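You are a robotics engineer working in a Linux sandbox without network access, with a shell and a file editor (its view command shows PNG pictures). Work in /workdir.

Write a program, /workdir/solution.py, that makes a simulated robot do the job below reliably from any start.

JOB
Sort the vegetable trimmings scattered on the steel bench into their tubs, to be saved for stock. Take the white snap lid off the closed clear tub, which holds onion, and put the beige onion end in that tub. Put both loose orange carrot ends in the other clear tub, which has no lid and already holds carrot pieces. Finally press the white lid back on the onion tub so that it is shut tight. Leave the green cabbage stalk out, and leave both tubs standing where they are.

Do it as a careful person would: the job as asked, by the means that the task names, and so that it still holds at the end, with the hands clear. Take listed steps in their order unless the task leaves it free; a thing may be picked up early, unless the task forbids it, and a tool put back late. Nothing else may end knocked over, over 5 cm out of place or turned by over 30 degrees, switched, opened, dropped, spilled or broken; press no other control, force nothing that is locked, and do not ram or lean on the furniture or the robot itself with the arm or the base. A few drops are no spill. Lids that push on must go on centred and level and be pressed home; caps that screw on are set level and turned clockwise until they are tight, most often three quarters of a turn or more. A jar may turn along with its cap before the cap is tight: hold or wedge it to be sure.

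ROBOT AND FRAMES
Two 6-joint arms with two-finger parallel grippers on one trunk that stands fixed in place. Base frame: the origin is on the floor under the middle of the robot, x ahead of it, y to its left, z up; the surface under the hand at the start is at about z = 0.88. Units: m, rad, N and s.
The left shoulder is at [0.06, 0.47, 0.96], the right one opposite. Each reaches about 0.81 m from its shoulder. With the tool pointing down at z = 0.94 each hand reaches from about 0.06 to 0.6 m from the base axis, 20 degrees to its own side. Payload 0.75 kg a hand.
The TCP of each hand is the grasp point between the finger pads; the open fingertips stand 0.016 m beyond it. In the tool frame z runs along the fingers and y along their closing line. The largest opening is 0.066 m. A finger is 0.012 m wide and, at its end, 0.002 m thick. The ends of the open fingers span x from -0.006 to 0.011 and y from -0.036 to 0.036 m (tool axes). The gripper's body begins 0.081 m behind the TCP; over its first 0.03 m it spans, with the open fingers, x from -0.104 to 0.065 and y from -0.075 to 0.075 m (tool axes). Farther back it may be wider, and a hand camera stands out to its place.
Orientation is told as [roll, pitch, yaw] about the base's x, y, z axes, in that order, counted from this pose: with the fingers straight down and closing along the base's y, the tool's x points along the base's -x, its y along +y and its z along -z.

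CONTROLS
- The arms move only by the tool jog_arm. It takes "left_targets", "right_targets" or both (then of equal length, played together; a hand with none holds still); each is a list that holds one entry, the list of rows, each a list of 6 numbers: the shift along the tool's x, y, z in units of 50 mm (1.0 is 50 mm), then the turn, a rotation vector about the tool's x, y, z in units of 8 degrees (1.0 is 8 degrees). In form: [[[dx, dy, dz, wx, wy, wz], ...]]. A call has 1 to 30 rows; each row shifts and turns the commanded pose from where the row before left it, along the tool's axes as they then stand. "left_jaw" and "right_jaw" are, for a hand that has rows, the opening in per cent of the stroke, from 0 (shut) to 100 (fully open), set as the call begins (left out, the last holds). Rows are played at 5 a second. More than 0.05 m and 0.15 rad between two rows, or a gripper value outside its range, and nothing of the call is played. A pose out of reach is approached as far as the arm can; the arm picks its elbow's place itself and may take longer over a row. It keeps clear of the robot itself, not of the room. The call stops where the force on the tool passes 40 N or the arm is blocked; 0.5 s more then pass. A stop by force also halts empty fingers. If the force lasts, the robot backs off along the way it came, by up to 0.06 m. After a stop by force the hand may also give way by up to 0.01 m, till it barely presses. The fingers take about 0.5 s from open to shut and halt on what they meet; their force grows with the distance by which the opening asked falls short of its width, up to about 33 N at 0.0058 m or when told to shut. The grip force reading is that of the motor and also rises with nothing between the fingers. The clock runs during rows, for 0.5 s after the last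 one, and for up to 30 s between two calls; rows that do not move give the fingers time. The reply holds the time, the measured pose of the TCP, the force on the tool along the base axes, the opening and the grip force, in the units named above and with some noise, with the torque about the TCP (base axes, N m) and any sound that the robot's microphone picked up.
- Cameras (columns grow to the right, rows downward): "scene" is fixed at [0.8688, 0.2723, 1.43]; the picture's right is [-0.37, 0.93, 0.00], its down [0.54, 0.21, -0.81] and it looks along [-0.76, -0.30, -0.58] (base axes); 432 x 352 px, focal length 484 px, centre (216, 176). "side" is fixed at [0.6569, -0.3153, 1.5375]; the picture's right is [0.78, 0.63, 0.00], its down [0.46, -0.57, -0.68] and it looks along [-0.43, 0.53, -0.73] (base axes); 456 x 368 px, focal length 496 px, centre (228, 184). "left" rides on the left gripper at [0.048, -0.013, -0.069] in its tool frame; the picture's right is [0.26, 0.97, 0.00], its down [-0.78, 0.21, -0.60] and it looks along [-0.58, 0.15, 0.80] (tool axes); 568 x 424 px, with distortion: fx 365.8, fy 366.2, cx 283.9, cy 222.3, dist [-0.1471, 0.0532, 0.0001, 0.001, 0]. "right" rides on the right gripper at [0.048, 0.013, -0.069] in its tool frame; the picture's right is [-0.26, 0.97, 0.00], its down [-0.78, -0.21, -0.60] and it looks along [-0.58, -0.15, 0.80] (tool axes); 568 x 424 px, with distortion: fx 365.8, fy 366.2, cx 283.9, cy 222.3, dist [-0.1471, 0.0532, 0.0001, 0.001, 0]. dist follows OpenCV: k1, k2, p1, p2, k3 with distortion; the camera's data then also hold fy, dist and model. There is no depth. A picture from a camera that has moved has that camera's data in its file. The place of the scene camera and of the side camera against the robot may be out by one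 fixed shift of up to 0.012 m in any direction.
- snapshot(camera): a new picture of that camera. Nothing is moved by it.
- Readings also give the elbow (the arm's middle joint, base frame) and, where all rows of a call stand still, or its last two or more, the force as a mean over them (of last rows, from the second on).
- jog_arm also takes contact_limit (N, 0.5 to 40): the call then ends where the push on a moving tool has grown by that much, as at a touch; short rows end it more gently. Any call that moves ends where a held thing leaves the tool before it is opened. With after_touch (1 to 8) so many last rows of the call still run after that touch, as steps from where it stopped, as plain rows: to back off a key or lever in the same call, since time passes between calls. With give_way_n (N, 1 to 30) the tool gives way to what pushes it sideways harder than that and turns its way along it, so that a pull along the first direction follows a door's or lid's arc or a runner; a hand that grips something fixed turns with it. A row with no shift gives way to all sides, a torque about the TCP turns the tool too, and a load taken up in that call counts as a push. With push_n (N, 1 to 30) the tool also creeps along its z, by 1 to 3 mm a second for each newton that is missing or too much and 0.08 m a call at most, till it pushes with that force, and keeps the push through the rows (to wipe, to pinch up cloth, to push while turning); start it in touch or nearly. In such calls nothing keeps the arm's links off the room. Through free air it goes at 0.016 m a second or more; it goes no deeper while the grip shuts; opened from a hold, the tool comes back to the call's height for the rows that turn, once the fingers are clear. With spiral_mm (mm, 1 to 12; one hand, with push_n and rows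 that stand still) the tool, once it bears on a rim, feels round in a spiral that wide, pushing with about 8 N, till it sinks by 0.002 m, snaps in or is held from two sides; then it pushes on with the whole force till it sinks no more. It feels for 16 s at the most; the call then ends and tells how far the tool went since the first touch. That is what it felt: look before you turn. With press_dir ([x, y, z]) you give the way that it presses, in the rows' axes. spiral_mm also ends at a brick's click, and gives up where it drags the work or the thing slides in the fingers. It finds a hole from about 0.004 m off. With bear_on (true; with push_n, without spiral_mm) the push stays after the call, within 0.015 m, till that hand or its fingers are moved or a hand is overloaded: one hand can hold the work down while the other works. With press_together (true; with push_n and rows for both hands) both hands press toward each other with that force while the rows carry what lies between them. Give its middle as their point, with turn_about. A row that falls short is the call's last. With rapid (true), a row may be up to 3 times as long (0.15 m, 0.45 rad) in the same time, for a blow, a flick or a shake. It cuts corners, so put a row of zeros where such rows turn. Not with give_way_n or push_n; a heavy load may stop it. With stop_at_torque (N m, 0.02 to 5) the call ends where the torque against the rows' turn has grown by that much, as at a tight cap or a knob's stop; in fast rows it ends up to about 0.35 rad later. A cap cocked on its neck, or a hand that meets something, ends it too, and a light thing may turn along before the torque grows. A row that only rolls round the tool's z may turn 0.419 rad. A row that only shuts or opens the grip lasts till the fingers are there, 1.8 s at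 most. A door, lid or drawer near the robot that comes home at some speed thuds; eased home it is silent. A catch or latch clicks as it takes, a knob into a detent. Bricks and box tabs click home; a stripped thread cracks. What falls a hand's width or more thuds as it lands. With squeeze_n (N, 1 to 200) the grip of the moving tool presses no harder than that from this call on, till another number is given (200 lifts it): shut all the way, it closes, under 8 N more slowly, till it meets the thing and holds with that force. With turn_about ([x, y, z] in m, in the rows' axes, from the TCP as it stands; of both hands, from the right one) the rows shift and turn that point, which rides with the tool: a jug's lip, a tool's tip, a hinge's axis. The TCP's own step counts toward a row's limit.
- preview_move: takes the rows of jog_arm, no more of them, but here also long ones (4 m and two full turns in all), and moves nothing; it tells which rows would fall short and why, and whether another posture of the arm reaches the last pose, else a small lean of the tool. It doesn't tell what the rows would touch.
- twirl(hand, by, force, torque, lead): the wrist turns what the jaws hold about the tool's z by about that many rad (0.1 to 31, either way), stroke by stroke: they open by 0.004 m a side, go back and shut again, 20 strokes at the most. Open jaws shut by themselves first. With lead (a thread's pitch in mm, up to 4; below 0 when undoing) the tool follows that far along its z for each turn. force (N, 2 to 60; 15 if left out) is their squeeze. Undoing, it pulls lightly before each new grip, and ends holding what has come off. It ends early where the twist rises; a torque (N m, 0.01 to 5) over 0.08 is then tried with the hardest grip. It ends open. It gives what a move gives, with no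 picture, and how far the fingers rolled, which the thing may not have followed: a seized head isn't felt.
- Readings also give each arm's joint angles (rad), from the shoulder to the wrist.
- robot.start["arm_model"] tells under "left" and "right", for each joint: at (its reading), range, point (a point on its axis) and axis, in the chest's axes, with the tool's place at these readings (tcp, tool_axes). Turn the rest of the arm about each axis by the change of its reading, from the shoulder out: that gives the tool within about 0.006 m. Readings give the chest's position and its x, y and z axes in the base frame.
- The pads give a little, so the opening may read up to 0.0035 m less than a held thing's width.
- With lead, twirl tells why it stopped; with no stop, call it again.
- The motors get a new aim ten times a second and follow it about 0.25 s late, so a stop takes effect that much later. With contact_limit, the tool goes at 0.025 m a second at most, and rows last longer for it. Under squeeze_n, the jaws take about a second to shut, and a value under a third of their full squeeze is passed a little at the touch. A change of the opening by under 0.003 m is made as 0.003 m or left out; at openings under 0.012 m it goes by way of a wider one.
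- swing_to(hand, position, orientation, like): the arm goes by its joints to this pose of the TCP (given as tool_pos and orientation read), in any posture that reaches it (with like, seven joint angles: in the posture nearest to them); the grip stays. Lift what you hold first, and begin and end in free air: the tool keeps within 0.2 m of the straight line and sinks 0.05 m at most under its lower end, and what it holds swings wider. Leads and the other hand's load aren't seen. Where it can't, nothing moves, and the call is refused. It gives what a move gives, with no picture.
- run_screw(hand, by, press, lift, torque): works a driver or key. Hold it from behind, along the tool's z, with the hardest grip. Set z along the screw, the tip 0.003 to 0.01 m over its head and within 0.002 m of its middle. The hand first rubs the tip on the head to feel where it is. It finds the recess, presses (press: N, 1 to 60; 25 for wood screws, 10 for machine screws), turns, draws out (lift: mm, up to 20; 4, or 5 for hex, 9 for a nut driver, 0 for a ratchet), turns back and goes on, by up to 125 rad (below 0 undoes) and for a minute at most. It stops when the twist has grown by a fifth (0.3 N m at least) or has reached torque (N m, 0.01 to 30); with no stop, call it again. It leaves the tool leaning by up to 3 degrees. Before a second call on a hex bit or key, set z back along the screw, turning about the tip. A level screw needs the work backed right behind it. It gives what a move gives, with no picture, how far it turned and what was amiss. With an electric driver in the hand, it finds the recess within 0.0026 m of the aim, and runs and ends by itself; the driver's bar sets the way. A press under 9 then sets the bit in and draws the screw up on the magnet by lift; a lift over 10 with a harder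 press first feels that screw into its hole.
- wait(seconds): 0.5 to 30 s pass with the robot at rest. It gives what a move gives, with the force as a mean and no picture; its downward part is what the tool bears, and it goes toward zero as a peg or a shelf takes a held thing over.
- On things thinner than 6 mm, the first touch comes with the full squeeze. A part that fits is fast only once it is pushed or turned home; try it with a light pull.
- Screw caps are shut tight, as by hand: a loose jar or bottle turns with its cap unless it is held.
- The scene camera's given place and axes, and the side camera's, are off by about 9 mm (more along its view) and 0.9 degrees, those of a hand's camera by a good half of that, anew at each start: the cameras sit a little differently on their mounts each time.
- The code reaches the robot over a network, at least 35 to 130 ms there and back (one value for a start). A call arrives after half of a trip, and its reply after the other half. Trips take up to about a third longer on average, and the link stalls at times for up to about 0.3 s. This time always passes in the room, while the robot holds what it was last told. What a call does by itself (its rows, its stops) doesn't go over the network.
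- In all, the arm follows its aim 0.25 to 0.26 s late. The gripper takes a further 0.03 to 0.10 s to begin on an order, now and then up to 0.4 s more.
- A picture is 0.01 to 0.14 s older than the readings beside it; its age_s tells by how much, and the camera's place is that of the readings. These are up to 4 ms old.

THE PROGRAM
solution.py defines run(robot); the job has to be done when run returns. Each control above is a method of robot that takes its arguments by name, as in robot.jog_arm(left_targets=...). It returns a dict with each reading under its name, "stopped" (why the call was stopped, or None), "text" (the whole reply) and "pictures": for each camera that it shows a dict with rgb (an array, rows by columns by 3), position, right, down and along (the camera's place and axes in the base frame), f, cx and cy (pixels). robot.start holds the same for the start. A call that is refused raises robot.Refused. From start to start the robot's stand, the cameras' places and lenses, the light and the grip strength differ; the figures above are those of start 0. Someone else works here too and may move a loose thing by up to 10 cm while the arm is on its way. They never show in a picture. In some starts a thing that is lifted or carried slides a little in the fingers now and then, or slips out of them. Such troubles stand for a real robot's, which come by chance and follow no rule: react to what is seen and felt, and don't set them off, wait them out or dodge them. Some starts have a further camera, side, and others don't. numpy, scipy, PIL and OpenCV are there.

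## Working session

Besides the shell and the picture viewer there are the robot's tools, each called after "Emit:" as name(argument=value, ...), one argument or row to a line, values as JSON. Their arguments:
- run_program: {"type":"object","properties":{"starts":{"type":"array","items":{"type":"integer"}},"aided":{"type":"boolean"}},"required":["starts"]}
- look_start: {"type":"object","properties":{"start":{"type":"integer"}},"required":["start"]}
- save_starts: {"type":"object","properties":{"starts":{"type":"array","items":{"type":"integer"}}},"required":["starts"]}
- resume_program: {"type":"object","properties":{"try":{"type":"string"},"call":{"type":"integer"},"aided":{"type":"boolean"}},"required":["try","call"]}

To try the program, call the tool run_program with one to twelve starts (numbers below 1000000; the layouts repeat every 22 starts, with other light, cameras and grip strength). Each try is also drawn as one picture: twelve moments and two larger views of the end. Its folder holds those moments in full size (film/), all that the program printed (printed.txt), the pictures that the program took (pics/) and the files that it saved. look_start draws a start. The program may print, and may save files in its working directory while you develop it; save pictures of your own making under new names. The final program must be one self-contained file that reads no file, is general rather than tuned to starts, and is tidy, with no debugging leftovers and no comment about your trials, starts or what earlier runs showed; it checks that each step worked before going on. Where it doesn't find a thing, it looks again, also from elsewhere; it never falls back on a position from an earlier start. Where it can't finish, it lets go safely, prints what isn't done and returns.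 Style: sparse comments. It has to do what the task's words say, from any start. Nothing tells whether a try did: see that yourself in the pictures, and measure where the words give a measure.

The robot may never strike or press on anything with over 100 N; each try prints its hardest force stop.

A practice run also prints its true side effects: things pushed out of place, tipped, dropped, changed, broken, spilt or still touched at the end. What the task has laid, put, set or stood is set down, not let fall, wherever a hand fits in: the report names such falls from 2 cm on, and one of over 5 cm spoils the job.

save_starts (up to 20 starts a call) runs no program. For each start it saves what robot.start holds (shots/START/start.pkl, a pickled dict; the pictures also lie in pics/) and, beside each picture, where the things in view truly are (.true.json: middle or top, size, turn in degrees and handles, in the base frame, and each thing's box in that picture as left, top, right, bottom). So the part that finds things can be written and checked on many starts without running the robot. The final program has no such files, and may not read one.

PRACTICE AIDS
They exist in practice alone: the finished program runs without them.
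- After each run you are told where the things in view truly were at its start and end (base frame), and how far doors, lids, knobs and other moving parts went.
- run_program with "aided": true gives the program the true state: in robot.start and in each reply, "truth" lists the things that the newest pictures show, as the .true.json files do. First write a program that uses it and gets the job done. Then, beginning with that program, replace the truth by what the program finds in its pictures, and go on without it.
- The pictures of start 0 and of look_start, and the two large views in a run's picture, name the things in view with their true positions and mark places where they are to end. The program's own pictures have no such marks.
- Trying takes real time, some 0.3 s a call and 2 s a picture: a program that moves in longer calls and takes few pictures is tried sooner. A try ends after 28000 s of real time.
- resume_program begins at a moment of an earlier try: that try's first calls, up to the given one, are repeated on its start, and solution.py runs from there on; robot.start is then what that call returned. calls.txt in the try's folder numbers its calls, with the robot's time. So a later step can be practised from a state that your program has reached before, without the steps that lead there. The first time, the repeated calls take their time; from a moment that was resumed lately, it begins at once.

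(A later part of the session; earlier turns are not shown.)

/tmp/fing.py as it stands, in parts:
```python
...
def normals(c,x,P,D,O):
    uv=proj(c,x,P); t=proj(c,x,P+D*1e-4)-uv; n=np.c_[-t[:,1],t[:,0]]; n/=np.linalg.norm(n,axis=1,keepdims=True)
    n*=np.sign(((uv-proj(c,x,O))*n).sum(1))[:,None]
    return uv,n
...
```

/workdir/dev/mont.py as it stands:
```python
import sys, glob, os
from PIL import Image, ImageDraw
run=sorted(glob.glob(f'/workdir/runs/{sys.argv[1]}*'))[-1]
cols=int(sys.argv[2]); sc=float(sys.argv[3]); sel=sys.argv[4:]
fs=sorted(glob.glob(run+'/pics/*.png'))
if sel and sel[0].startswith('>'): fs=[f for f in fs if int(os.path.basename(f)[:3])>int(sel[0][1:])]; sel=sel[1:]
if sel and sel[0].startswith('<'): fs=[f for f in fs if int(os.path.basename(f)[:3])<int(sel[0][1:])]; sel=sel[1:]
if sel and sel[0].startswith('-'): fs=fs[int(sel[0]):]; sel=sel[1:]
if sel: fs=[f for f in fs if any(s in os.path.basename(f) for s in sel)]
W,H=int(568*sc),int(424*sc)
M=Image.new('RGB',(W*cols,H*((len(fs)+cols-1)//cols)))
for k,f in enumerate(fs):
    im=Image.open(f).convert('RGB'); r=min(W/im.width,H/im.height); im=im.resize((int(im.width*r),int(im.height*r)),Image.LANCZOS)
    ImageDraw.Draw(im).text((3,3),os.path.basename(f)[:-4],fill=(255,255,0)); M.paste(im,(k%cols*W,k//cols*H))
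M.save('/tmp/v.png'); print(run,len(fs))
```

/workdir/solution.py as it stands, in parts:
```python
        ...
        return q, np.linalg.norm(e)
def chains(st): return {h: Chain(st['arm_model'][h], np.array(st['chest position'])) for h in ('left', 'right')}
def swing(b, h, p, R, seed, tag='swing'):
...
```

```bash
mkdir -p /workdir/src && cd /workdir/src && cat > a_base.py <<'EOF'
"""Sorts the vegetable trimmings into their tubs and shuts the onion tub again."""
import itertools

import cv2
import numpy as np
from scipy.optimize import least_squares
from scipy.spatial.transform import Rotation

BENCH = .88
RIM = BENCH + .082
LID_Z = BENCH + .081
TUB_R, LID_R = .057, .061
UP = np.array([0., 0., 1.])
TIP = np.array([.0032, 0., .016])
OPEN = .066


class Failed(Exception):
    pass


def unit(v):
    return np.asarray(v, float) / np.linalg.norm(v)


def turn(v):
    return Rotation.from_rotvec(np.asarray(v, float)).as_matrix()


def turn_vector(R):
    return Rotation.from_matrix(R).as_rotvec()


def tilted(t):
    t = np.asarray(t, float)
    return turn(np.concatenate([t, 0 * t[..., :1]], -1))


def squared_up(M):
    u, _, v = np.linalg.svd(M)
    return u @ v


def heading(az):
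    return np.array([np.cos(np.radians(az)), np.sin(np.radians(az)), 0.])


def bearing(v):
    return np.degrees(np.arctan2(v[1], v[0]))


def apart(a, b):
    return np.hypot(a[0] - b[0], a[1] - b[1])


def at_height(p, z):
    return np.array([p[0], p[1], z])


def pointing(az, dip, roll=0.):
    """Tool axes with the fingers along az and dip degrees below level; at roll 0 they close level."""
    z = heading(az) * np.cos(np.radians(dip)) - UP * np.sin(np.radians(dip))
    y = heading(az + 90)
    return np.column_stack([np.cross(y, z), y, z]) @ turn(UP * np.radians(roll))


def tool_reading(reply, name):
    R = Rotation.from_euler('xyz', reply[name + '_orientation']).as_matrix() @ np.diag([-1., 1., -1.])
    return np.array(reply[name + '_tool_pos']), R


EOF
cat > b_arm.py <<'EOF'
class Arm:
    """One arm's kinematics. Its true joint angles are the read ones plus `offset`."""

    STIFFNESS = np.array([120., 230., 230., 70., 60., 30.])
    DEAD_BAND = np.array([[4, -4], [36, 4], [15, -3], [6, -5], [12, -2], [5, -5]]) / 1000.

    def __init__(self, start, name):
        model, chest = start['arm_model'][name], np.array(start['chest position'])
        self.name, self.side = name, 1 if name == 'left' else -1
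        self.joints = [i for i, axis in enumerate(model['axis']) if any(axis)]
        self.home = np.array(model['at'])[self.joints]
        self.limits = np.array(model['range'])[self.joints]
        self.points = np.array(model['point'])[self.joints] + chest
        self.axes = np.array([unit(model['axis'][i]) for i in self.joints])
        self.tcp, self.tool = np.array(model['tcp']) + chest, squared_up(np.array(model['tool_axes']).T)
        self.shoulder = self.points[1]
        self.offset, self.lag, self.load = np.zeros(6), self.DEAD_BAND.copy(), np.zeros(6)
        self.take_readings(start)
        self.command = self.read.copy()
        self.eye = Eye(start['pictures'][name], *tool_reading(start, name))

    def take_readings(self, reply):
        angles = np.array(reply[self.name + '_joint angles'])[self.joints]
        self.read = self.solve(*tool_reading(reply, self.name), angles, margin=-.1)[0]
        self.width = reply[self.name + '_width']

    @property
    def q(self):
        return self.read + self.offset

    def pose(self, q=None):
        return self.chain(self.q if q is None else q)[:2]

    def chain(self, q):
        R, t, axes, points = np.eye(3), np.zeros(3), [], []
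        for axis, point, step in zip(self.axes, self.points, turn(self.axes * (q - self.home)[:, None])):
            axes.append(R @ axis)
            points.append(R @ point + t)
            R, t = R @ step, R @ (point - step @ point) + t
        p, axes, points = R @ self.tcp + t, np.array(axes), np.array(points)
        return p, R @ self.tool, np.vstack([np.cross(axes, p - points).T, axes.T]), points

    def solve(self, p, R, q, margin=.06):
        for _ in range(50):
            now, axes, J, _ = self.chain(q)
            miss = np.r_[p - now, .3 * turn_vector(R @ axes.T)]
            if np.linalg.norm(miss) < 1e-5:
                break
            J[3:] *= .3
            step = np.linalg.solve(J.T @ J + 1e-5 * np.eye(6), J.T @ miss)
            q = np.clip(q + step / max(1, np.abs(step).max() / .4), self.limits[:, 0] + margin, self.limits[:, 1] - margin)
        return q, np.linalg.norm(miss)

    def stretch(self, p, R):
        """Distance from shoulder to wrist. The force reading grows steeply as the arm straightens."""
        return np.linalg.norm(p + R @ self.tool.T @ (self.points[4] - self.tcp) - self.shoulder)

    def posture(self, p, R):
        """Joint angles for a pose with the elbow up and the wrist bent down, or None."""
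        waist = -np.radians(bearing(p - .24 * R[:, 2] - self.shoulder))
        for forearm in (0., 1.6, -1.6):
            q = np.array([waist, .3, 1.3, forearm, 1.3, 0.])
            axes = self.pose(q)[1]
            q[5] = np.clip(np.arctan2(axes[:, 0] @ R[:, 1] - axes[:, 1] @ R[:, 0],
                                      axes[:, 0] @ R[:, 0] + axes[:, 1] @ R[:, 1]), -2.9, 2.9)
            q, miss = self.solve(p, R, q, margin=.1)
            if miss < 1e-4 and q[4] > .25 and abs(q[3]) < 2.4:
                return q
        return None

    def line(self, p, R, step=.025, rows=None, start=None):
        q = self.q if start is None else start
        p0, R0 = self.pose(q)
        w = turn_vector(R0.T @ R)
        rows = rows or int(np.ceil(max(np.linalg.norm(p - p0) / step, np.linalg.norm(w) / .1, 1)))
        path = []
        for s in np.arange(1, rows + 1) / rows:
            q = self.solve(p0 + (p - p0) * s, R0 @ turn(w * s), q)[0]
            path.append(q)
        return path

    def sweep(self, q, start=None):
        start = self.q if start is None else start
        rows = int(np.ceil(max(np.abs((q - start) / [.06, .06, .08, .12, .11, .13]).max(), 1)))
        return [start + (q - start) * s for s in np.arange(1, rows + 1) / rows]

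    def give(self, q, load):
        _, R, J, _ = self.chain(q)
        return J.T @ np.r_[load[:3], np.cross(R @ load[3:], load[:3])] / self.STIFFNESS

    def rows(self, path, load):
        """Rows along a joint path, led by each joint's dead band and by its give under the load
        (a force in base axes and its point in tool axes)."""
        lag = self.read - self.command + self.give(self.q, self.load)
        last, self.way, rows = self.q, np.zeros(6, int), []
        p0, R0 = self.pose(self.command)
        for i, q in enumerate(path):
            moved = np.abs(q - last) > .001
            ahead = np.where(moved, q, path[min(i + 3, len(path) - 1)]) - last
            self.way = np.where(np.abs(ahead) > .001, np.sign(ahead), self.way).astype(int)
            last = np.where(moved, q, last)
            lag = np.choose(self.way + 1, [self.lag[:, 0], lag, self.lag[:, 1]])
            share = (i + 1) / len(path)
            self.command = q - self.offset - lag + self.give(q, self.load) * (1 - share) + self.give(q, load) * share
            p, R = self.pose(self.command)
            w = turn_vector(R0.T @ R)
            n = int(np.ceil(max(np.linalg.norm(p - p0) / .048, np.linalg.norm(w) / .145, 1)))
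            rows += [[*((R0 @ turn(w * j / n)).T @ (p - p0) / n / .05), *(np.degrees(w) / n / 8)] for j in range(n)]
            p0, R0 = p, R
        self.load = load
        return rows

    def learn_lag(self):
        for j in np.nonzero(self.way)[0]:
            self.lag[j, int(self.way[j] > 0)] = self.read[j] - self.command[j]


EOF
cat > c_cam.py <<'EOF'
def sample(image, uv):
    grid = np.asarray(uv, np.float32).reshape(-1, uv.shape[-2], 2)
    values = cv2.remap(image, grid[..., 0], grid[..., 1], cv2.INTER_LINEAR, borderMode=cv2.BORDER_REPLICATE)
    return values.reshape(uv.shape[:-1] + image.shape[2:])


def find_edges(image, uv, normals, reach, sign):
    """Strongest step along each normal (sign 1: brighter outward, 0: either) and its strength."""
    t = np.arange(-reach - 1, reach + 1.01, .5)
    v = sample(image, uv[:, None] + t[None, :, None] * normals[:, None])
    g, t, k = v[:, 4:] - v[:, :-4], t[2:-2], np.arange(len(uv))
    g = np.where(sign == 0, np.abs(g), np.maximum(sign * g, .3 * np.abs(g)))
    i = np.clip(np.argmax(g * (1 - .4 * (t / reach) ** 2), 1), 1, len(t) - 2)
    a, b, c = g[k, i - 1], g[k, i], g[k, i + 1]
    fine = np.clip(.5 * (a - c) / np.minimum(a - 2 * b + c, -1e-6), -1, 1)
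    return uv + (t[i] + .5 * fine)[:, None] * normals, b


class Camera:
    def __init__(self, picture):
        self.rgb = picture['rgb']
        self.p = np.array(picture['position'], float)
        self.R = squared_up(np.column_stack([picture['right'], picture['down'], picture['along']]))
        self.K = np.array([[picture['f'], 0, picture['cx']], [0, picture.get('fy', picture['f']), picture['cy']], [0, 0, 1.]])
        self.dist = np.array(picture.get('dist', np.zeros(5)), float)
        self.light = np.log(self.rgb.astype(np.float32).mean(2) + 20)

    def project(self, points):
        c = (np.asarray(points, float) - self.p) @ self.R
        x, y = np.moveaxis(np.clip(c[..., :2] / np.maximum(c[..., 2:], 1e-3), -3, 3), -1, 0)
        k1, k2, p1, p2, k3 = self.dist
        r2 = x * x + y * y
        gain = 1 + r2 * (k1 + r2 * (k2 + r2 * k3))
        bent = [x * gain + 2 * p1 * x * y + p2 * (r2 + 2 * x * x), y * gain + p1 * (r2 + 2 * y * y) + 2 * p2 * x * y]
        return np.stack(bent, -1) * np.diag(self.K)[:2] + self.K[:2, 2]

    def outward(self, points, along, inside):
        """Pixels of outline points and their normals, pointing away from the inside points."""
        uv = self.project(points)
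        n = (self.project(points + along * 1e-4) - uv)[:, ::-1] * [-1, 1]
        n /= np.linalg.norm(n, axis=1, keepdims=True) + 1e-12
        return uv, n * np.where(((uv - self.project(inside)) * n).sum(1) < 0, -1, 1)[:, None]


class Eye:
    """The hand camera's place on the tool, corrected by the outline of the open fingers."""

    def __init__(self, picture, p, R):
        cam = Camera(picture)
        p0, R0 = R.T @ (cam.p - p), R.T @ cam.R
        points, along, inside = [], [], []
        for s in (-1, 1):
            a, b = np.array([-.0017, s * OPEN / 2, .016]), np.array([.0082, s * OPEN / 2, .016])
            edges = ((a, b - a, 8), (a, .025 * np.array([-.343, s * .09, -1]), 12),
                     (b + [0, s * .002, 0], .022 * np.array([.209, s * .41, -1]), 12))
            for origin, span, n in edges:
                points += list(origin + span * np.linspace(.12, .87, n)[:, None])
                along += [unit(span)] * n
                inside += [[.002, s * (OPEN / 2 + .002), .006]] * n
        points, along, inside = np.array(points), np.array(along), np.array(inside)

        def placed(x):
            cam.p, cam.R = p0 + x[:3], turn(x[3:]) @ R0
            return cam

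        grey = cv2.GaussianBlur(cam.rgb.astype(np.float32).mean(2), (0, 0), .8)
        light, x = np.log(grey + 8), np.zeros(6)
        n = placed(x).outward(points, along, inside)[1]
        shifts = np.array(list(itertools.product(np.arange(-.0135, .0136, .0015), repeat=3)))
        uv = cam.project(points[None] - shifts[:, None])
        x[:3] = shifts[np.argmax(np.clip(sample(light, uv + 4 * n) - sample(light, uv - 4 * n), -.5, .8).mean(1))]
        for reach in (8, 4, 3):
            uv, n = placed(x).outward(points, along, inside)
            edge, strength = find_edges(grey, uv, n, reach, 1)
            fit = least_squares(lambda x: np.r_[((placed(x).project(points) - edge) * n).sum(1) * (strength > 8) / .3,
                                                x / np.repeat([.006, .005], 3)], x, loss='soft_l1', x_scale=.005)
            x = fit.x
        self.quality = np.mean((np.abs(fit.fun[:len(points)]) < 3) & (strength > 8))
        self.p, self.R = placed(x).p, cam.R


class View(Camera):
    """A hand camera's picture; `free` marks the pixels that the fingers leave open."""

    def __init__(self, picture, arm):
        super().__init__(picture)
        self.arm, self.read = arm, arm.read.copy()
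        self.p, self.R = arm.eye.p, arm.eye.R
        free = np.ones(self.light.shape, np.uint8)
        for s, span in itertools.product((-1, 1), ((0, .025), (.025, .05), (.05, .062))):
            corners = np.array([[x, s * (arm.width / 2 + y), .017 - back] for back in span
                                for x in (-.003 - .35 * back, .009 + .25 * back) for y in (.09 * back - .001, .003 + .45 * back)])
            cv2.fillConvexPoly(free, cv2.convexHull(self.project(corners).astype(np.int32)), 0)
        self.free = cv2.erode(free, np.ones((5, 5)), borderValue=0, borderType=cv2.BORDER_CONSTANT).astype(np.float32)
        self.place()

    def place(self, offset=None):
        p, R = self.arm.pose(self.read + (self.arm.offset if offset is None else offset))
        self.p, self.R = p + R @ self.arm.eye.p, R @ self.arm.eye.R
        return self


EOF
cat > f_rig.py <<'EOF'
class Rig:
    """Both arms: moves, pictures and what was heard."""

    def __init__(self, robot):
        self.robot = robot
        self.left, self.right = self.arms = Arm(robot.start, 'left'), Arm(robot.start, 'right')
        self.sounds = ''

    def play(self, paths, jaw=None, loads=None, touching=False, hold=0, **options):
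        """Plays joint paths together; False if the robot stopped short."""
        rows = {arm: arm.rows(path, loads[arm] if loads else np.zeros(6)) for arm, path in paths.items()}
        count = max(map(len, rows.values())) + hold
        for first in range(0, count, 30):
            for arm in rows:
                options[arm.name + '_targets'] = [(rows[arm] + [[0.] * 6] * count)[first:min(first + 30, count)]]
                if jaw is not None:
                    options[arm.name + '_jaw'] = float(np.clip(100 * jaw / OPEN, 0, 100))
            reply = self.robot.jog_arm(**options)
            self.sounds += ' '.join(line for line in reply['text'].split('\n') if line.startswith('heard'))
            for arm in self.arms:
                arm.take_readings(reply)
            if reply['stopped']:
                for arm in rows:
                    arm.command, arm.load, arm.lag = arm.read - arm.DEAD_BAND.mean(1), np.zeros(6), arm.DEAD_BAND.copy()
                return False
        if not touching and not loads:
            for arm in rows:
                arm.learn_lag()
        return True

    def move(self, arm, p, R, step=.025, tries=1, **options):
        for _ in range(tries):
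            if not self.play({arm: arm.line(p, R, step)}, **options):
                return False
            if np.linalg.norm(arm.pose()[0] - p) < .0015:
                break
        return True

    def shift(self, arm, by, **options):
        p, R = arm.pose()
        return self.move(arm, p + by, R, **options)

    def grip(self, arm, jaw, hold=4, **options):
        return self.play({arm: [arm.q]}, jaw=jaw, hold=hold, touching=True, **options)

    def travel(self, arm, q, **options):
        return self.play({arm: arm.sweep(q)}, **options)

    def park(self, arm):
        self.travel(arm, arm.posture(at_height(arm.shoulder, BENCH + .27) + heading(-20 * arm.side) * .26, pointing(-20 * arm.side, 90)), jaw=OPEN)

    def look(self, arm):
        return View(self.robot.snapshot(camera=arm.name)['pictures'][arm.name], arm)

    def look_at(self, arm, target, distance, dip=90, roll=0, skew=0):
        """A picture with the target clear of the fingers; the tool leans as far as the reach needs."""
        sight = arm.eye.R @ unit([0, -.3, 1])
        for lean in range(0, 50, 5):
            R = pointing(bearing(target - arm.shoulder) + skew * arm.side, dip - lean, -roll * arm.side)
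            p = target - R @ (sight * distance + arm.eye.p)
            q = arm.posture(p, R) if arm.stretch(p, R) < .53 else None
            if q is not None:
                self.travel(arm, q, jaw=OPEN)
                return self.look(arm)
        return None


EOF
cat > z_dev.py <<'EOF'
import pickle, sys
np.set_printoptions(precision=4, suppress=True, linewidth=200)
class Recorder:
    def __init__(s, robot):
        s._r = robot; s.start = robot.start; s.Refused = robot.Refused; s.log = [('start', {}, robot.start)]; s.last = robot.start
        s.f = open('trace.txt', 'w')
    def __getattr__(s, name):
        def call(**k):
            r = getattr(s._r, name)(**k); s.log.append((name, dict(k), r))
            line = f"#{len(s.log)-1} {'<'.join(f.f_code.co_name for f in frames()[1:5])} "
            if 'left_tool_pos' in r:
                s.last = r
                for h in ('left', 'right'):
                    if h + '_targets' in k: line += f"{h} n={len(k[h+'_targets'][0])} p={r[h+'_tool_pos']} F={r[h+'_contact_force']} w={r[h+'_width']} "
                line += f"t={r['t']} {r['stopped'] or ''} {[l for l in r['text'].split(chr(10)) if not l.startswith(('t:', 'left', 'right', 'chest'))] or ''}"
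            else:
                line += k.get('camera', '') + ' ' + ' '.join(f"{t['name'].replace('food ', '')}={t['centre']}/{t['tilt']}" for t in r.get('truth', []) if t['name'].startswith(('food', 'onion', 'carrot')))
            s.f.write(line + '\n'); s.f.flush()
            return r
        return call
    def truth(s, name):
        for n, k, r in s.log[::-1]:
            t = [t for t in r.get('truth', []) if t['name'] == name]
            if t: return t
def frames():
    f = sys._getframe(2); out = []
    while f: out.append(f); f = f.f_back
    return out
def note(*a):
    print('     ', *[np.round(x, 4) if isinstance(x, (float, np.ndarray)) else x for x in a], file=REC.f, flush=True)
_run = run
def run(robot):
    global REC
    REC = Recorder(robot)
    try: _run(REC)
    finally: pickle.dump(REC.log, open('log.pkl', 'wb'))
EOF
cat > x1.py <<'EOF'
def run(robot):
    rig = Rig(robot); L, R = rig.arms
    print(L.eye.quality, R.eye.quality)
    rig.park(R)
    t = robot.truth('food tub lid'); c = np.array(t[0]['centre']) if t else np.array([.41, 0, .961])
    for y in (.35, .18, .0):
        rig.look_at(L, np.array([.40, y, BENCH]), .36)
    t = robot.truth('food tub lid'); c = np.array(t[0]['centre']) if t else c
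    for arm in rig.arms:
        if arm is R:
            rig.look_at(L, c + [0, .26, -.04], .24, roll=0); rig.look_at(L, c + [0, .26, -.04], .26, dip=70, roll=70)
            rig.look_at(L, c + [-.1, .079, -.07], .22); rig.look_at(L, c + [0.005, .13, -.07], .22)
            rig.park(L)
            for y in (-.3, -.1): rig.look_at(R, np.array([.40, y, BENCH]), .36)
        for dip, roll, skew in ((85, 0, 0), (65, -70, 15), (65, 80, -10)):
            rig.look_at(arm, c - UP * .02, .23, dip, roll, skew)
EOF
cat > mk.sh <<'EOF'
cd /workdir/src; cat [a-w]_*.py $1 z_dev.py > ../solution.py
EOF
cat > /tmp/s.py <<'EOF'
import glob, pickle, sys
exec(''.join(open(f).read() for f in sorted(glob.glob('/workdir/src/[a-w]_*.py'))))
np.set_printoptions(precision=4, suppress=True, linewidth=200)
def note(*a): print('     ', *[np.round(x, 4) if isinstance(x, (float, np.ndarray)) else x for x in a])
EOF
sh mk.sh x1.py; python3 - <<'EOF'
exec(open('/tmp/s.py').read())
import time
st=pickle.load(open('/workdir/shots/0/start.pkl','rb'))
for n in ('left','right'):
    a=Arm(st,n); print(a.eye.quality, a.stretch(*a.pose()))
    for p,R in (([.3,.3*a.side,1.15],pointing(0,90)),([.3,.3*a.side,1.15],pointing(0,70,120)),([.3,.3*a.side,1.15],pointing(0,70,-120)),([.45,.04*a.side,.98],pointing(-80 if a.side>0 else 100,14,-90*a.side))):
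        t=time.time(); print(a.posture(np.array(p),R), time.time()-t)
EOF
```

```text
1.0 0.5377055561659618
[ 0.6158 -0.1762  1.464   0.0004  1.8545  0.6153] 0.0008687973022460938
[ 0.7803 -0.3561  1.6722 -0.2439  1.5726 -1.3462] 0.0007281303405761719
[ 0.78   -0.3563  1.6723 -0.2428  1.5716  2.8422] 0.0007464885711669922
[ 0.5906  0.4555  1.7383  1.8426  0.8141 -0.6335] 0.001049041748046875
1.0 0.5876022543614504
[ 0.6166 -0.1757  1.4632  0.0005  1.8548  0.6161] 0.0011055469512939453
[ 0.7803 -0.3561  1.6719 -0.2427  1.5717  2.8426] 0.0017173290252685547
[ 0.7812 -0.3561  1.6721 -0.244   1.5727 -1.3453] 0.007245540618896484
[ 0.5139  0.6172  1.4462  1.5045  1.161  -0.4373] 0.0010652542114257812
```

Emit:
run_program(
  starts=[0,1,2,3,4,5,6,7],
  aided=true,
)

```text
start 0: the program ran to its end; ended at 46 s after 32 calls; force stops 0; side effects: none; picture: runs/022_start0/film.png
truly, at the start (base frame, m): food tub middle [0.45, -0.02, 0.921], turned 90.0 degrees; onion end middle [0.349, 0.059, 0.89], turned 90.0 degrees; carrot end middle [0.352, 0.153, 0.889], turned 91.0 degrees; food tub middle [0.45, 0.24, 0.921], turned 90.0 degrees; carrot end middle [0.455, 0.11, 0.888], turned 91.0 degrees; food tub lid middle [0.45, -0.02, 0.961], turned 90.0 degrees; old carrot piece middle [0.437, 0.238, 0.892], turned 101.0 degrees; ramekin middle [0.41, -0.16, 0.9], turned 90.0 degrees; peeled onion half middle [0.424, -0.02, 0.895], turned 90.0 degrees; old carrot piece middle [0.469, 0.246, 0.893], turned 101.0 degrees; cabbage stalk middle [0.371, 0.36, 0.89], turned 90.0 degrees; peeled onion half middle [0.463, -0.043, 0.895], turned 90.0 degrees; peeled onion half middle [0.463, 0.002, 0.895], turned 90.0 degrees; table spoon middle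 [0.623, 0.25, 0.885], turned -179.0 degrees; fork middle [0.627, 0.205, 0.885], turned 178.0 degrees; table spoon middle [0.621, 0.34, 0.885], turned -177.0 degrees
truly, at the end (base frame, m): food tub middle [0.45, -0.02, 0.921], turned 90.0 degrees; onion end middle [0.349, 0.059, 0.89], turned 90.0 degrees; carrot end middle [0.352, 0.153, 0.889], turned 91.0 degrees; food tub middle [0.45, 0.24, 0.921], turned 90.0 degrees; carrot end middle [0.455, 0.11, 0.888], turned 91.0 degrees; food tub lid middle [0.45, -0.02, 0.961], turned 90.0 degrees; peeled onion half middle [0.463, -0.043, 0.895], turned 90.0 degrees; ramekin middle [0.41, -0.16, 0.9], turned 90.0 degrees; peeled onion half middle [0.463, 0.002, 0.895], turned 90.0 degrees; cabbage stalk middle [0.371, 0.36, 0.89], turned 90.0 degrees; old carrot piece middle [0.437, 0.238, 0.892], turned 101.0 degrees; old carrot piece middle [0.469, 0.246, 0.893], turned 101.0 degrees; dinner plate middle [0.65, -0.26, 0.892], turned 90.0 degrees; sponge middle [0.59, 0.44, 0.896]; fork middle [0.627, 0.205, 0.885], turned 178.0 degrees; table spoon middle [0.621, 0.34, 0.885], turned -177.0 degrees
1.0 1.0

start 1: the program ran to its end; ended at 44 s after 32 calls; force stops 0; side effects: none; picture: runs/022_start1/film.png
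truly, at the start (base frame, m): food tub middle [0.4, -0.02, 0.921], turned 90.0 degrees; onion end middle [0.299, 0.059, 0.89], turned 90.0 degrees; carrot end middle [0.302, 0.153, 0.889], turned 91.0 degrees; food tub middle [0.4, 0.24, 0.921], turned 90.0 degrees; carrot end middle [0.405, 0.11, 0.888], turned 91.0 degrees; food tub lid middle [0.4, -0.02, 0.961], turned 90.0 degrees; old carrot piece middle [0.387, 0.238, 0.892], turned 101.0 degrees; peeled onion half middle [0.374, -0.02, 0.895], turned 90.0 degrees; old carrot piece middle [0.419, 0.246, 0.893], turned 101.0 degrees; peeled onion half middle [0.413, -0.043, 0.895], turned 90.0 degrees; cabbage stalk middle [0.321, 0.36, 0.89], turned 90.0 degrees; ramekin middle [0.36, -0.16, 0.9], turned 90.0 degrees; table spoon middle [0.573, 0.25, 0.885], turned -179.0 degrees; fork middle [0.577, 0.205, 0.885], turned 178.0 degrees; fork middle [0.587, 0.295, 0.885], turned -177.0 degrees; table spoon middle [0.571, 0.34, 0.885], turned -177.0 degrees
truly, at the end (base frame, m): food tub middle [0.4, -0.02, 0.921], turned 90.0 degrees; onion end middle [0.299, 0.059, 0.89], turned 90.0 degrees; carrot end middle [0.302, 0.153, 0.889], turned 91.0 degrees; food tub middle [0.4, 0.24, 0.921], turned 90.0 degrees; carrot end middle [0.405, 0.11, 0.888], turned 91.0 degrees; food tub lid middle [0.4, -0.02, 0.961], turned 90.0 degrees; peeled onion half middle [0.374, -0.02, 0.895], turned 90.0 degrees; peeled onion half middle [0.413, -0.043, 0.895], turned 90.0 degrees; peeled onion half middle [0.413, 0.002, 0.895], turned 90.0 degrees; ramekin middle [0.36, -0.16, 0.9], turned 90.0 degrees; cabbage stalk middle [0.321, 0.36, 0.89], turned 90.0 degrees; old carrot piece middle [0.387, 0.238, 0.892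], turned 101.0 degrees; old carrot piece middle [0.419, 0.246, 0.893], turned 101.0 degrees; sponge middle [0.54, 0.44, 0.896]; dinner plate middle [0.6, -0.26, 0.892], turned 90.0 degrees; table spoon middle [0.571, 0.34, 0.885], turned -177.0 degrees
1.0 0.984375

start 2: the program ran to its end; ended at 45 s after 32 calls; force stops 0; side effects: none; picture: runs/022_start2/film.png
truly, at the start (base frame, m): food tub middle [0.4, 0.03, 0.921], turned 90.0 degrees; onion end middle [0.299, 0.109, 0.89], turned 90.0 degrees; carrot end middle [0.302, 0.203, 0.889], turned 91.0 degrees; food tub middle [0.4, 0.29, 0.921], turned 90.0 degrees; carrot end middle [0.405, 0.16, 0.888], turned 91.0 degrees; old carrot piece middle [0.387, 0.288, 0.892], turned 101.0 degrees; old carrot piece middle [0.419, 0.296, 0.893], turned 101.0 degrees; cabbage stalk middle [0.321, 0.41, 0.89], turned 90.0 degrees; food tub lid middle [0.4, 0.03, 0.961], turned 90.0 degrees; table spoon middle [0.573, 0.3, 0.885], turned -179.0 degrees; peeled onion half middle [0.413, 0.052, 0.895], turned 90.0 degrees; peeled onion half middle [0.374, 0.03, 0.895], turned 90.0 degrees; fork middle [0.577, 0.255, 0.885], turned 178.0 degrees; table spoon middle [0.571, 0.39, 0.885], turned -177.0 degrees; fork middle [0.587, 0.345, 0.885], turned -177.0 degrees; peeled onion half middle [0.413, 0.007, 0.895], turned 90.0 degrees
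truly, at the end (base frame, m): food tub middle [0.4, 0.03, 0.921], turned 90.0 degrees; onion end middle [0.299, 0.109, 0.89], turned 90.0 degrees; carrot end middle [0.302, 0.203, 0.889], turned 91.0 degrees; food tub middle [0.4, 0.29, 0.921], turned 90.0 degrees; carrot end middle [0.405, 0.16, 0.888], turned 91.0 degrees; food tub lid middle [0.4, 0.03, 0.961], turned 90.0 degrees; peeled onion half middle [0.374, 0.03, 0.895], turned 90.0 degrees; peeled onion half middle [0.413, 0.007, 0.895], turned 90.0 degrees; ramekin middle [0.36, -0.11, 0.9], turned 90.0 degrees; peeled onion half middle [0.413, 0.052, 0.895], turned 90.0 degrees; cabbage stalk middle [0.321, 0.41, 0.89], turned 90.0 degrees; old carrot piece middle [0.387, 0.288, 0.892], turned 101.0 degrees; old carrot piece middle [0.419, 0.296, 0.893], turned 101.0 degrees; dinner plate middle [0.6, -0.21, 0.892], turned 90.0 degrees; table spoon middle [0.571, 0.39, 0.885], turned -177.0 degrees; table spoon middle [0.573, 0.3, 0.885], turned -179.0 degrees
0.984375 1.0

start 3: the program ran to its end; ended at 47 s after 32 calls; force stops 0; side effects: none; picture: runs/022_start3/film.png
truly, at the start (base frame, m): food tub middle [0.45, -0.02, 0.921], turned 90.0 degrees; onion end middle [0.349, 0.059, 0.89], turned 90.0 degrees; carrot end middle [0.352, 0.153, 0.889], turned 91.0 degrees; food tub middle [0.45, 0.24, 0.921], turned 90.0 degrees; carrot end middle [0.455, 0.11, 0.888], turned 91.0 degrees; food tub lid middle [0.45, -0.02, 0.961], turned 90.0 degrees; old carrot piece middle [0.437, 0.238, 0.892], turned 101.0 degrees; ramekin middle [0.41, -0.16, 0.9], turned 90.0 degrees; peeled onion half middle [0.424, -0.02, 0.895], turned 90.0 degrees; old carrot piece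 middle [0.469, 0.246, 0.893], turned 101.0 degrees; cabbage stalk middle [0.371, 0.36, 0.89], turned 90.0 degrees; peeled onion half middle [0.463, 0.002, 0.895], turned 90.0 degrees; table spoon middle [0.623, 0.25, 0.885], turned -179.0 degrees; fork middle [0.627, 0.205, 0.885], turned 178.0 degrees; table spoon middle [0.621, 0.34, 0.885], turned -177.0 degrees; fork middle [0.637, 0.295, 0.885], turned -177.0 degrees
truly, at the end (base frame, m): food tub middle [0.45, -0.02, 0.921], turned 90.0 degrees; onion end middle [0.349, 0.059, 0.89], turned 90.0 degrees; carrot end middle [0.352, 0.153, 0.889], turned 91.0 degrees; food tub middle [0.45, 0.24, 0.921], turned 90.0 degrees; carrot end middle [0.455, 0.11, 0.888], turned 91.0 degrees; food tub lid middle [0.45, -0.02, 0.961], turned 90.0 degrees; peeled onion half middle [0.424, -0.02, 0.895], turned 90.0 degrees; peeled onion half middle [0.463, 0.002, 0.895], turned 90.0 degrees; ramekin middle [0.41, -0.16, 0.9], turned 90.0 degrees; cabbage stalk middle [0.371, 0.36, 0.89], turned 90.0 degrees; old carrot piece middle [0.437, 0.238, 0.892], turned 101.0 degrees; old carrot piece middle [0.469, 0.246, 0.893], turned 101.0 degrees; dinner plate middle [0.65, -0.26, 0.892], turned 90.0 degrees; fork middle [0.627, 0.205, 0.885], turned 178.0 degrees; table spoon middle [0.621, 0.34, 0.885], turned -177.0 degrees; water glass middle [0.725, 0.122, 0.938], turned 90.0 degrees
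1.0 1.0

start 4: the program ran to its end; ended at 49 s after 32 calls; force stops 0; side effects: none; picture: runs/022_start4/film.png
truly, at the start (base frame, m): food tub middle [0.4, -0.02, 0.921], turned 90.0 degrees; onion end middle [0.299, 0.059, 0.89], turned 90.0 degrees; carrot end middle [0.302, 0.153, 0.889], turned 91.0 degrees; food tub middle [0.4, 0.24, 0.921], turned 90.0 degrees; carrot end middle [0.405, 0.11, 0.888], turned 91.0 degrees; food tub lid middle [0.4, -0.02, 0.961], turned 90.0 degrees; peeled onion half middle [0.374, -0.02, 0.895], turned 90.0 degrees; ramekin middle [0.36, -0.16, 0.9], turned 90.0 degrees; peeled onion half middle [0.413, -0.043, 0.895], turned 90.0 degrees; peeled onion half middle [0.413, 0.002, 0.895], turned 90.0 degrees; old carrot piece middle [0.387, 0.238, 0.892], turned 101.0 degrees; old carrot piece middle [0.419, 0.246, 0.893], turned 101.0 degrees; cabbage stalk middle [0.321, 0.36, 0.89], turned 90.0 degrees; table spoon middle [0.573, 0.25, 0.885], turned -179.0 degrees; fork middle [0.577, 0.205, 0.885], turned 178.0 degrees
truly, at the end (base frame, m): food tub middle [0.4, -0.02, 0.921], turned 90.0 degrees; onion end middle [0.299, 0.059, 0.89], turned 90.0 degrees; carrot end middle [0.302, 0.153, 0.889], turned 91.0 degrees; food tub middle [0.4, 0.24, 0.921], turned 90.0 degrees; carrot end middle [0.405, 0.11, 0.888], turned 91.0 degrees; food tub lid middle [0.4, -0.02, 0.961], turned 90.0 degrees; peeled onion half middle [0.374, -0.02, 0.895], turned 90.0 degrees; peeled onion half middle [0.413, -0.043, 0.895], turned 90.0 degrees; peeled onion half middle [0.413, 0.002, 0.895], turned 90.0 degrees; ramekin middle [0.36, -0.16, 0.9], turned 90.0 degrees; cabbage stalk middle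 [0.321, 0.36, 0.89], turned 90.0 degrees; old carrot piece middle [0.387, 0.238, 0.892], turned 101.0 degrees; old carrot piece middle [0.419, 0.246, 0.893], turned 101.0 degrees; table spoon middle [0.571, 0.34, 0.885], turned -177.0 degrees; dinner plate middle [0.6, -0.26, 0.892], turned 90.0 degrees; fork middle [0.577, 0.205, 0.885], turned 178.0 degrees
1.0 0.953125

start 5: the program ran to its end; ended at 45 s after 32 calls; force stops 0; side effects: none; picture: runs/022_start5/film.png
truly, at the start (base frame, m): food tub middle [0.4, 0.03, 0.921], turned 90.0 degrees; onion end middle [0.299, 0.109, 0.89], turned 90.0 degrees; carrot end middle [0.302, 0.203, 0.889], turned 91.0 degrees; food tub middle [0.4, 0.29, 0.921], turned 90.0 degrees; carrot end middle [0.405, 0.16, 0.888], turned 91.0 degrees; food tub lid middle [0.4, 0.03, 0.961], turned 90.0 degrees; old carrot piece middle [0.387, 0.288, 0.892], turned 101.0 degrees; old carrot piece middle [0.419, 0.296, 0.893], turned 101.0 degrees; peeled onion half middle [0.374, 0.03, 0.895], turned 90.0 degrees; peeled onion half middle [0.413, 0.052, 0.895], turned 90.0 degrees; peeled onion half middle [0.413, 0.007, 0.895], turned 90.0 degrees; cabbage stalk middle [0.321, 0.41, 0.89], turned 90.0 degrees; table spoon middle [0.573, 0.3, 0.885], turned -179.0 degrees; fork middle [0.577, 0.255, 0.885], turned 178.0 degrees; ramekin middle [0.36, -0.11, 0.9], turned 90.0 degrees; fork middle [0.587, 0.345, 0.885], turned -177.0 degrees
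truly, at the end (base frame, m): food tub middle [0.4, 0.03, 0.921], turned 90.0 degrees; onion end middle [0.299, 0.109, 0.89], turned 90.0 degrees; carrot end middle [0.302, 0.203, 0.889], turned 91.0 degrees; food tub middle [0.4, 0.29, 0.921], turned 90.0 degrees; carrot end middle [0.405, 0.16, 0.888], turned 91.0 degrees; food tub lid middle [0.4, 0.03, 0.961], turned 90.0 degrees; peeled onion half middle [0.374, 0.03, 0.895], turned 90.0 degrees; peeled onion half middle [0.413, 0.007, 0.895], turned 90.0 degrees; ramekin middle [0.36, -0.11, 0.9], turned 90.0 degrees; peeled onion half middle [0.413, 0.052, 0.895], turned 90.0 degrees; cabbage stalk middle [0.321, 0.41, 0.89], turned 90.0 degrees; old carrot piece middle [0.387, 0.288, 0.892], turned 101.0 degrees; old carrot piece middle [0.419, 0.296, 0.893], turned 101.0 degrees; sponge middle [0.54, 0.49, 0.896]; table spoon middle [0.571, 0.39, 0.885], turned -177.0 degrees; dinner plate middle [0.6, -0.21, 0.892], turned 90.0 degrees
1.0 0.984375

start 6: the program ran to its end; ended at 47 s after 32 calls; force stops 0; side effects: none; picture: runs/022_start6/film.png
truly, at the start (base frame, m): food tub middle [0.45, -0.02, 0.921], turned 90.0 degrees; onion end middle [0.349, 0.059, 0.89], turned 90.0 degrees; carrot end middle [0.351, 0.153, 0.889], turned 91.0 degrees; food tub middle [0.45, 0.24, 0.921], turned 90.0 degrees; carrot end middle [0.455, 0.111, 0.888], turned 91.0 degrees; food tub lid middle [0.45, -0.02, 0.961], turned 90.0 degrees; old carrot piece middle [0.437, 0.238, 0.892], turned 101.0 degrees; ramekin middle [0.41, -0.16, 0.9], turned 90.0 degrees; peeled onion half middle [0.424, -0.02, 0.895], turned 90.0 degrees; old carrot piece middle [0.469, 0.246, 0.893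], turned 101.0 degrees; cabbage stalk middle [0.37, 0.36, 0.89], turned 90.0 degrees; peeled onion half middle [0.463, 0.003, 0.895], turned 90.0 degrees; table spoon middle [0.622, 0.25, 0.885], turned -179.0 degrees; fork middle [0.626, 0.205, 0.885], turned 178.0 degrees; table spoon middle [0.621, 0.34, 0.885], turned -177.0 degrees; fork middle [0.637, 0.295, 0.885], turned -177.0 degrees
truly, at the end (base frame, m): food tub middle [0.45, -0.02, 0.921], turned 90.0 degrees; onion end middle [0.349, 0.059, 0.89], turned 90.0 degrees; carrot end middle [0.351, 0.153, 0.889], turned 91.0 degrees; food tub middle [0.45, 0.24, 0.921], turned 90.0 degrees; carrot end middle [0.455, 0.111, 0.888], turned 91.0 degrees; food tub lid middle [0.45, -0.02, 0.961], turned 90.0 degrees; peeled onion half middle [0.424, -0.02, 0.895], turned 90.0 degrees; peeled onion half middle [0.463, -0.042, 0.895], turned 90.0 degrees; ramekin middle [0.41, -0.16, 0.9], turned 90.0 degrees; peeled onion half middle [0.463, 0.003, 0.895], turned 90.0 degrees; cabbage stalk middle [0.37, 0.36, 0.89], turned 90.0 degrees; old carrot piece middle [0.437, 0.238, 0.892], turned 101.0 degrees; old carrot piece middle [0.469, 0.246, 0.893], turned 101.0 degrees; dinner plate middle [0.65, -0.26, 0.892], turned 90.0 degrees; sponge middle [0.59, 0.44, 0.896]; table spoon middle [0.621, 0.34, 0.885], turned -177.0 degrees
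1.0 1.0

start 7: the program ran to its end; ended at 48 s after 32 calls; force stops 0; side effects: none; picture: runs/022_start7/film.png
truly, at the start (base frame, m): food tub middle [0.4, -0.02, 0.921], turned 90.0 degrees; onion end middle [0.299, 0.059, 0.89], turned 90.0 degrees; carrot end middle [0.302, 0.153, 0.889], turned 91.0 degrees; food tub middle [0.4, 0.24, 0.921], turned 90.0 degrees; carrot end middle [0.405, 0.11, 0.888], turned 91.0 degrees; food tub lid middle [0.4, -0.02, 0.961], turned 90.0 degrees; peeled onion half middle [0.374, -0.02, 0.895], turned 90.0 degrees; ramekin middle [0.36, -0.16, 0.9], turned 90.0 degrees; peeled onion half middle [0.413, 0.002, 0.895], turned 90.0 degrees; old carrot piece middle [0.387, 0.238, 0.892], turned 101.0 degrees; old carrot piece middle [0.419, 0.246, 0.893], turned 101.0 degrees; cabbage stalk middle [0.321, 0.36, 0.89], turned 90.0 degrees; fork middle [0.577, 0.205, 0.885], turned 178.0 degrees; table spoon middle [0.573, 0.25, 0.885], turned -179.0 degrees; fork middle [0.587, 0.295, 0.885], turned -177.0 degrees; table spoon middle [0.571, 0.34, 0.885], turned -177.0 degrees
truly, at the end (base frame, m): food tub middle [0.4, -0.02, 0.921], turned 90.0 degrees; onion end middle [0.299, 0.059, 0.89], turned 90.0 degrees; carrot end middle [0.302, 0.153, 0.889], turned 91.0 degrees; food tub middle [0.4, 0.24, 0.921], turned 90.0 degrees; carrot end middle [0.405, 0.11, 0.888], turned 91.0 degrees; food tub lid middle [0.4, -0.02, 0.961], turned 90.0 degrees; peeled onion half middle [0.413, 0.002, 0.895], turned 90.0 degrees; ramekin middle [0.36, -0.16, 0.9], turned 90.0 degrees; cabbage stalk middle [0.321, 0.36, 0.89], turned 90.0 degrees; old carrot piece middle [0.387, 0.238,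 0.892], turned 101.0 degrees; old carrot piece middle [0.419, 0.246, 0.893], turned 101.0 degrees; table spoon middle [0.571, 0.34, 0.885], turned -177.0 degrees; dinner plate middle [0.6, -0.26, 0.892], turned 90.0 degrees; fork middle [0.577, 0.205, 0.885], turned 178.0 degrees; table spoon middle [0.573, 0.25, 0.885], turned -179.0 degrees; fork middle [0.587, 0.295, 0.885], turned -177.0 degrees
1.0 0.96875
```

```bash
cd /workdir/dev && python3 mont.py 022_start4 4 0.8 '>0'
```

```text
/workdir/runs/022_start4 15
```

View /tmp/v.png

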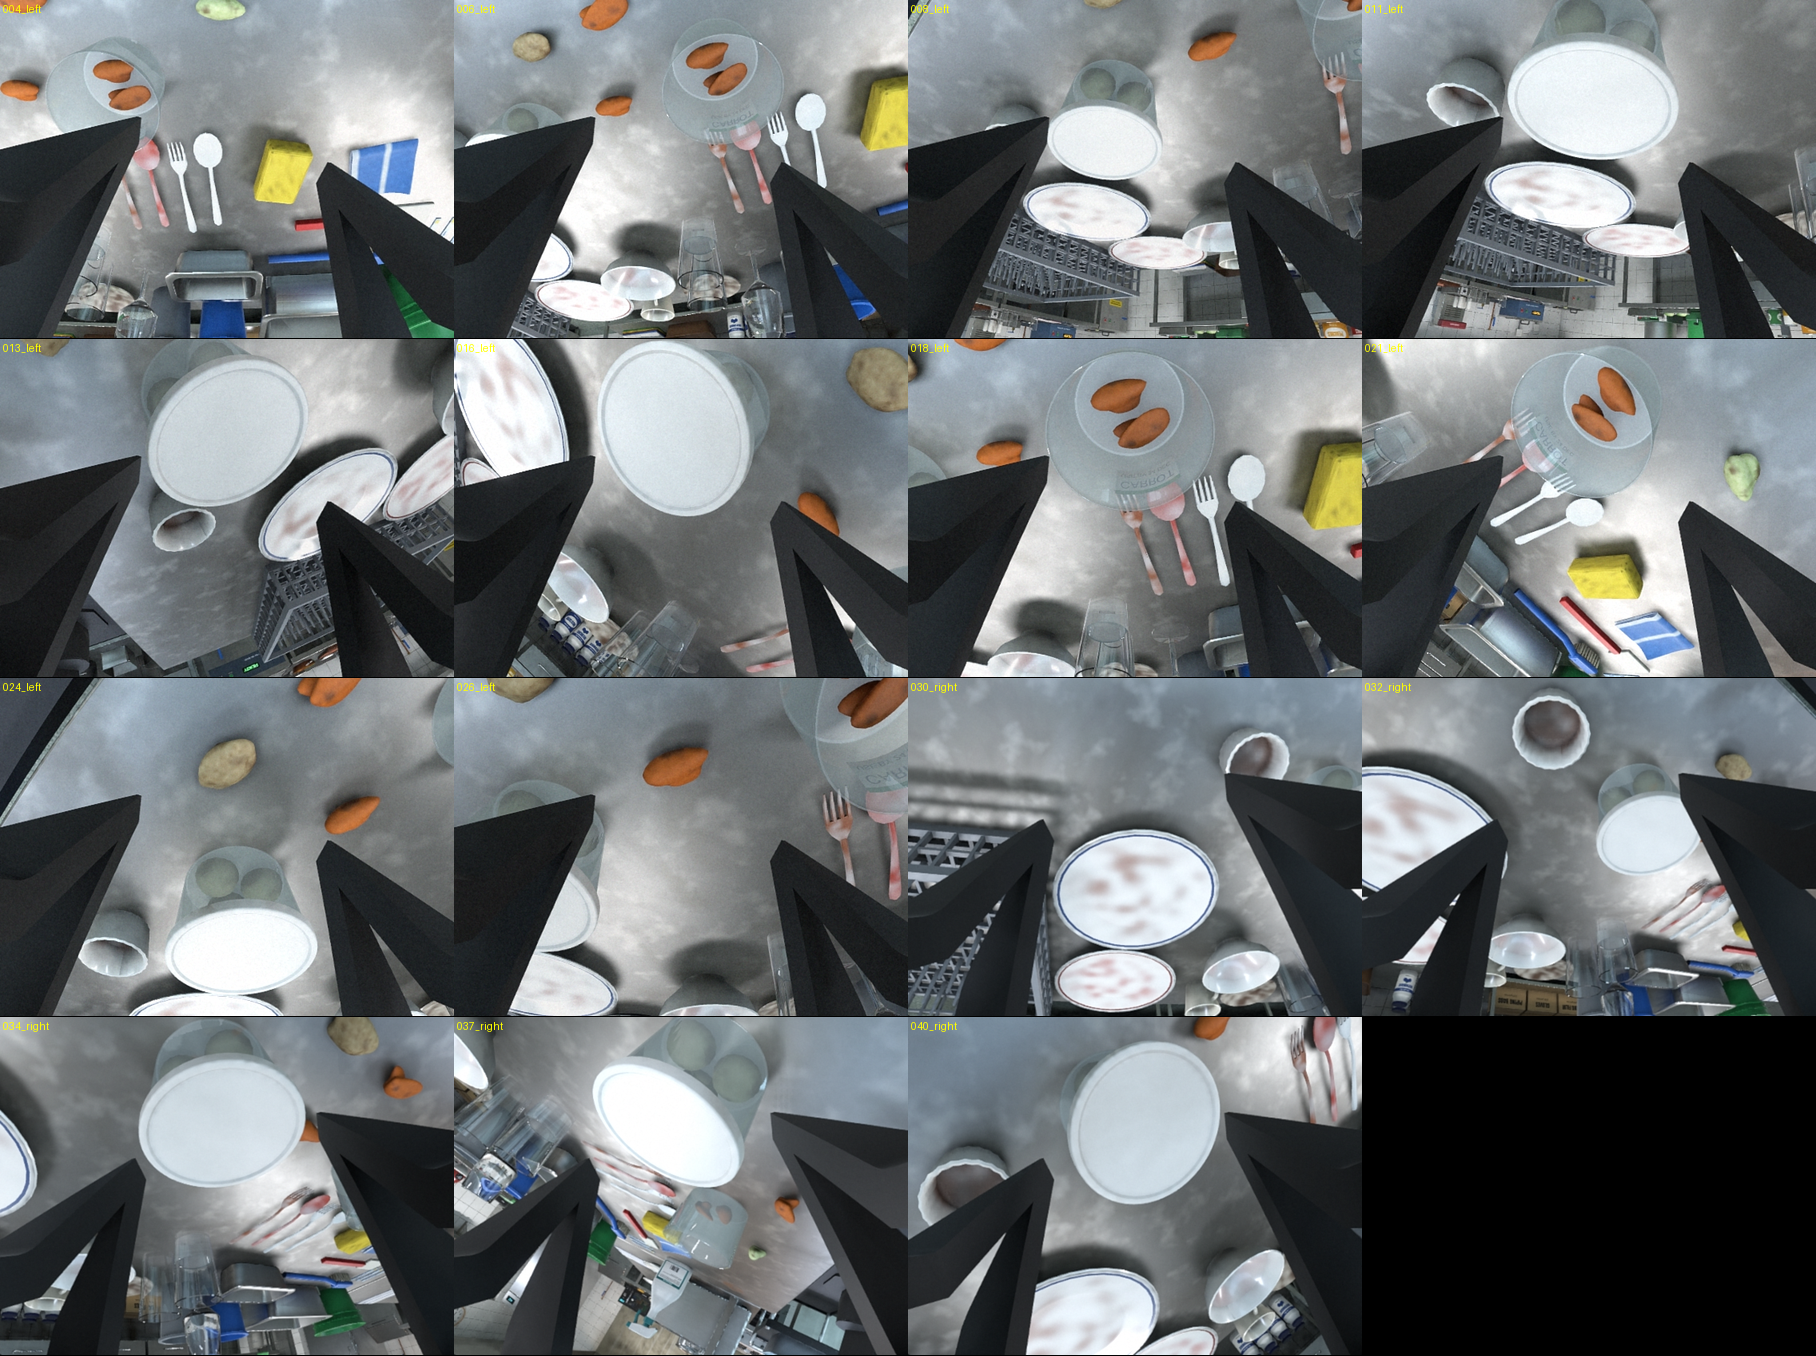

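```bash
cd /workdir && cat >> /tmp/s.py <<'EOF'
def load(run):
    L = pickle.load(open(glob.glob(f'/workdir/runs/{run}/log.pkl')[0], 'rb')); st = L[0][2]
    arms = {n: Arm(st, n) for n in ('left', 'right')}; V = []; T = {}
    for n in arms: v = View(st['pictures'][n], arms[n]); v.truth = st.get('truth', []); v.call = 0; V.append(v)
    for i, (name, k, r) in enumerate(L[1:], 1):
        if 'left_tool_pos' in r:
            for a in arms.values(): a.take_readings(r)
        elif k.get('camera') in arms:
            v = View(r['pictures'][k['camera']], arms[k['camera']]); v.truth = r.get('truth', []); v.call = i; v.width = arms[k['camera']].width; V.append(v)
    return arms, V
def truth(V, name):
    for v in V:
        t = [np.array(t['centre']) for t in v.truth if t['name'] == name]
        if t: return t
def sheet(ims, cols, scale=1., out='/tmp/v.png'):
    ims = [cv2.resize(i, None, fx=scale, fy=scale, interpolation=cv2.INTER_AREA if scale < 1 else cv2.INTER_CUBIC) for i in ims]
    while len(ims) % cols: ims.append(ims[0] * 0)
    cv2.imwrite(out, np.vstack([np.hstack(ims[i:i + cols]) for i in range(0, len(ims), cols)])[..., ::-1])
EOF
python3 - <<'EOF'
exec(open('/tmp/s.py').read())
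ims=[]
for s in range(8):
    arms,V=load(f'022_start{s}'); ims.append(V[8].rgb[:280,130:440])
sheet(ims,4,1.5)
EOF
```

```text
(no output)
```

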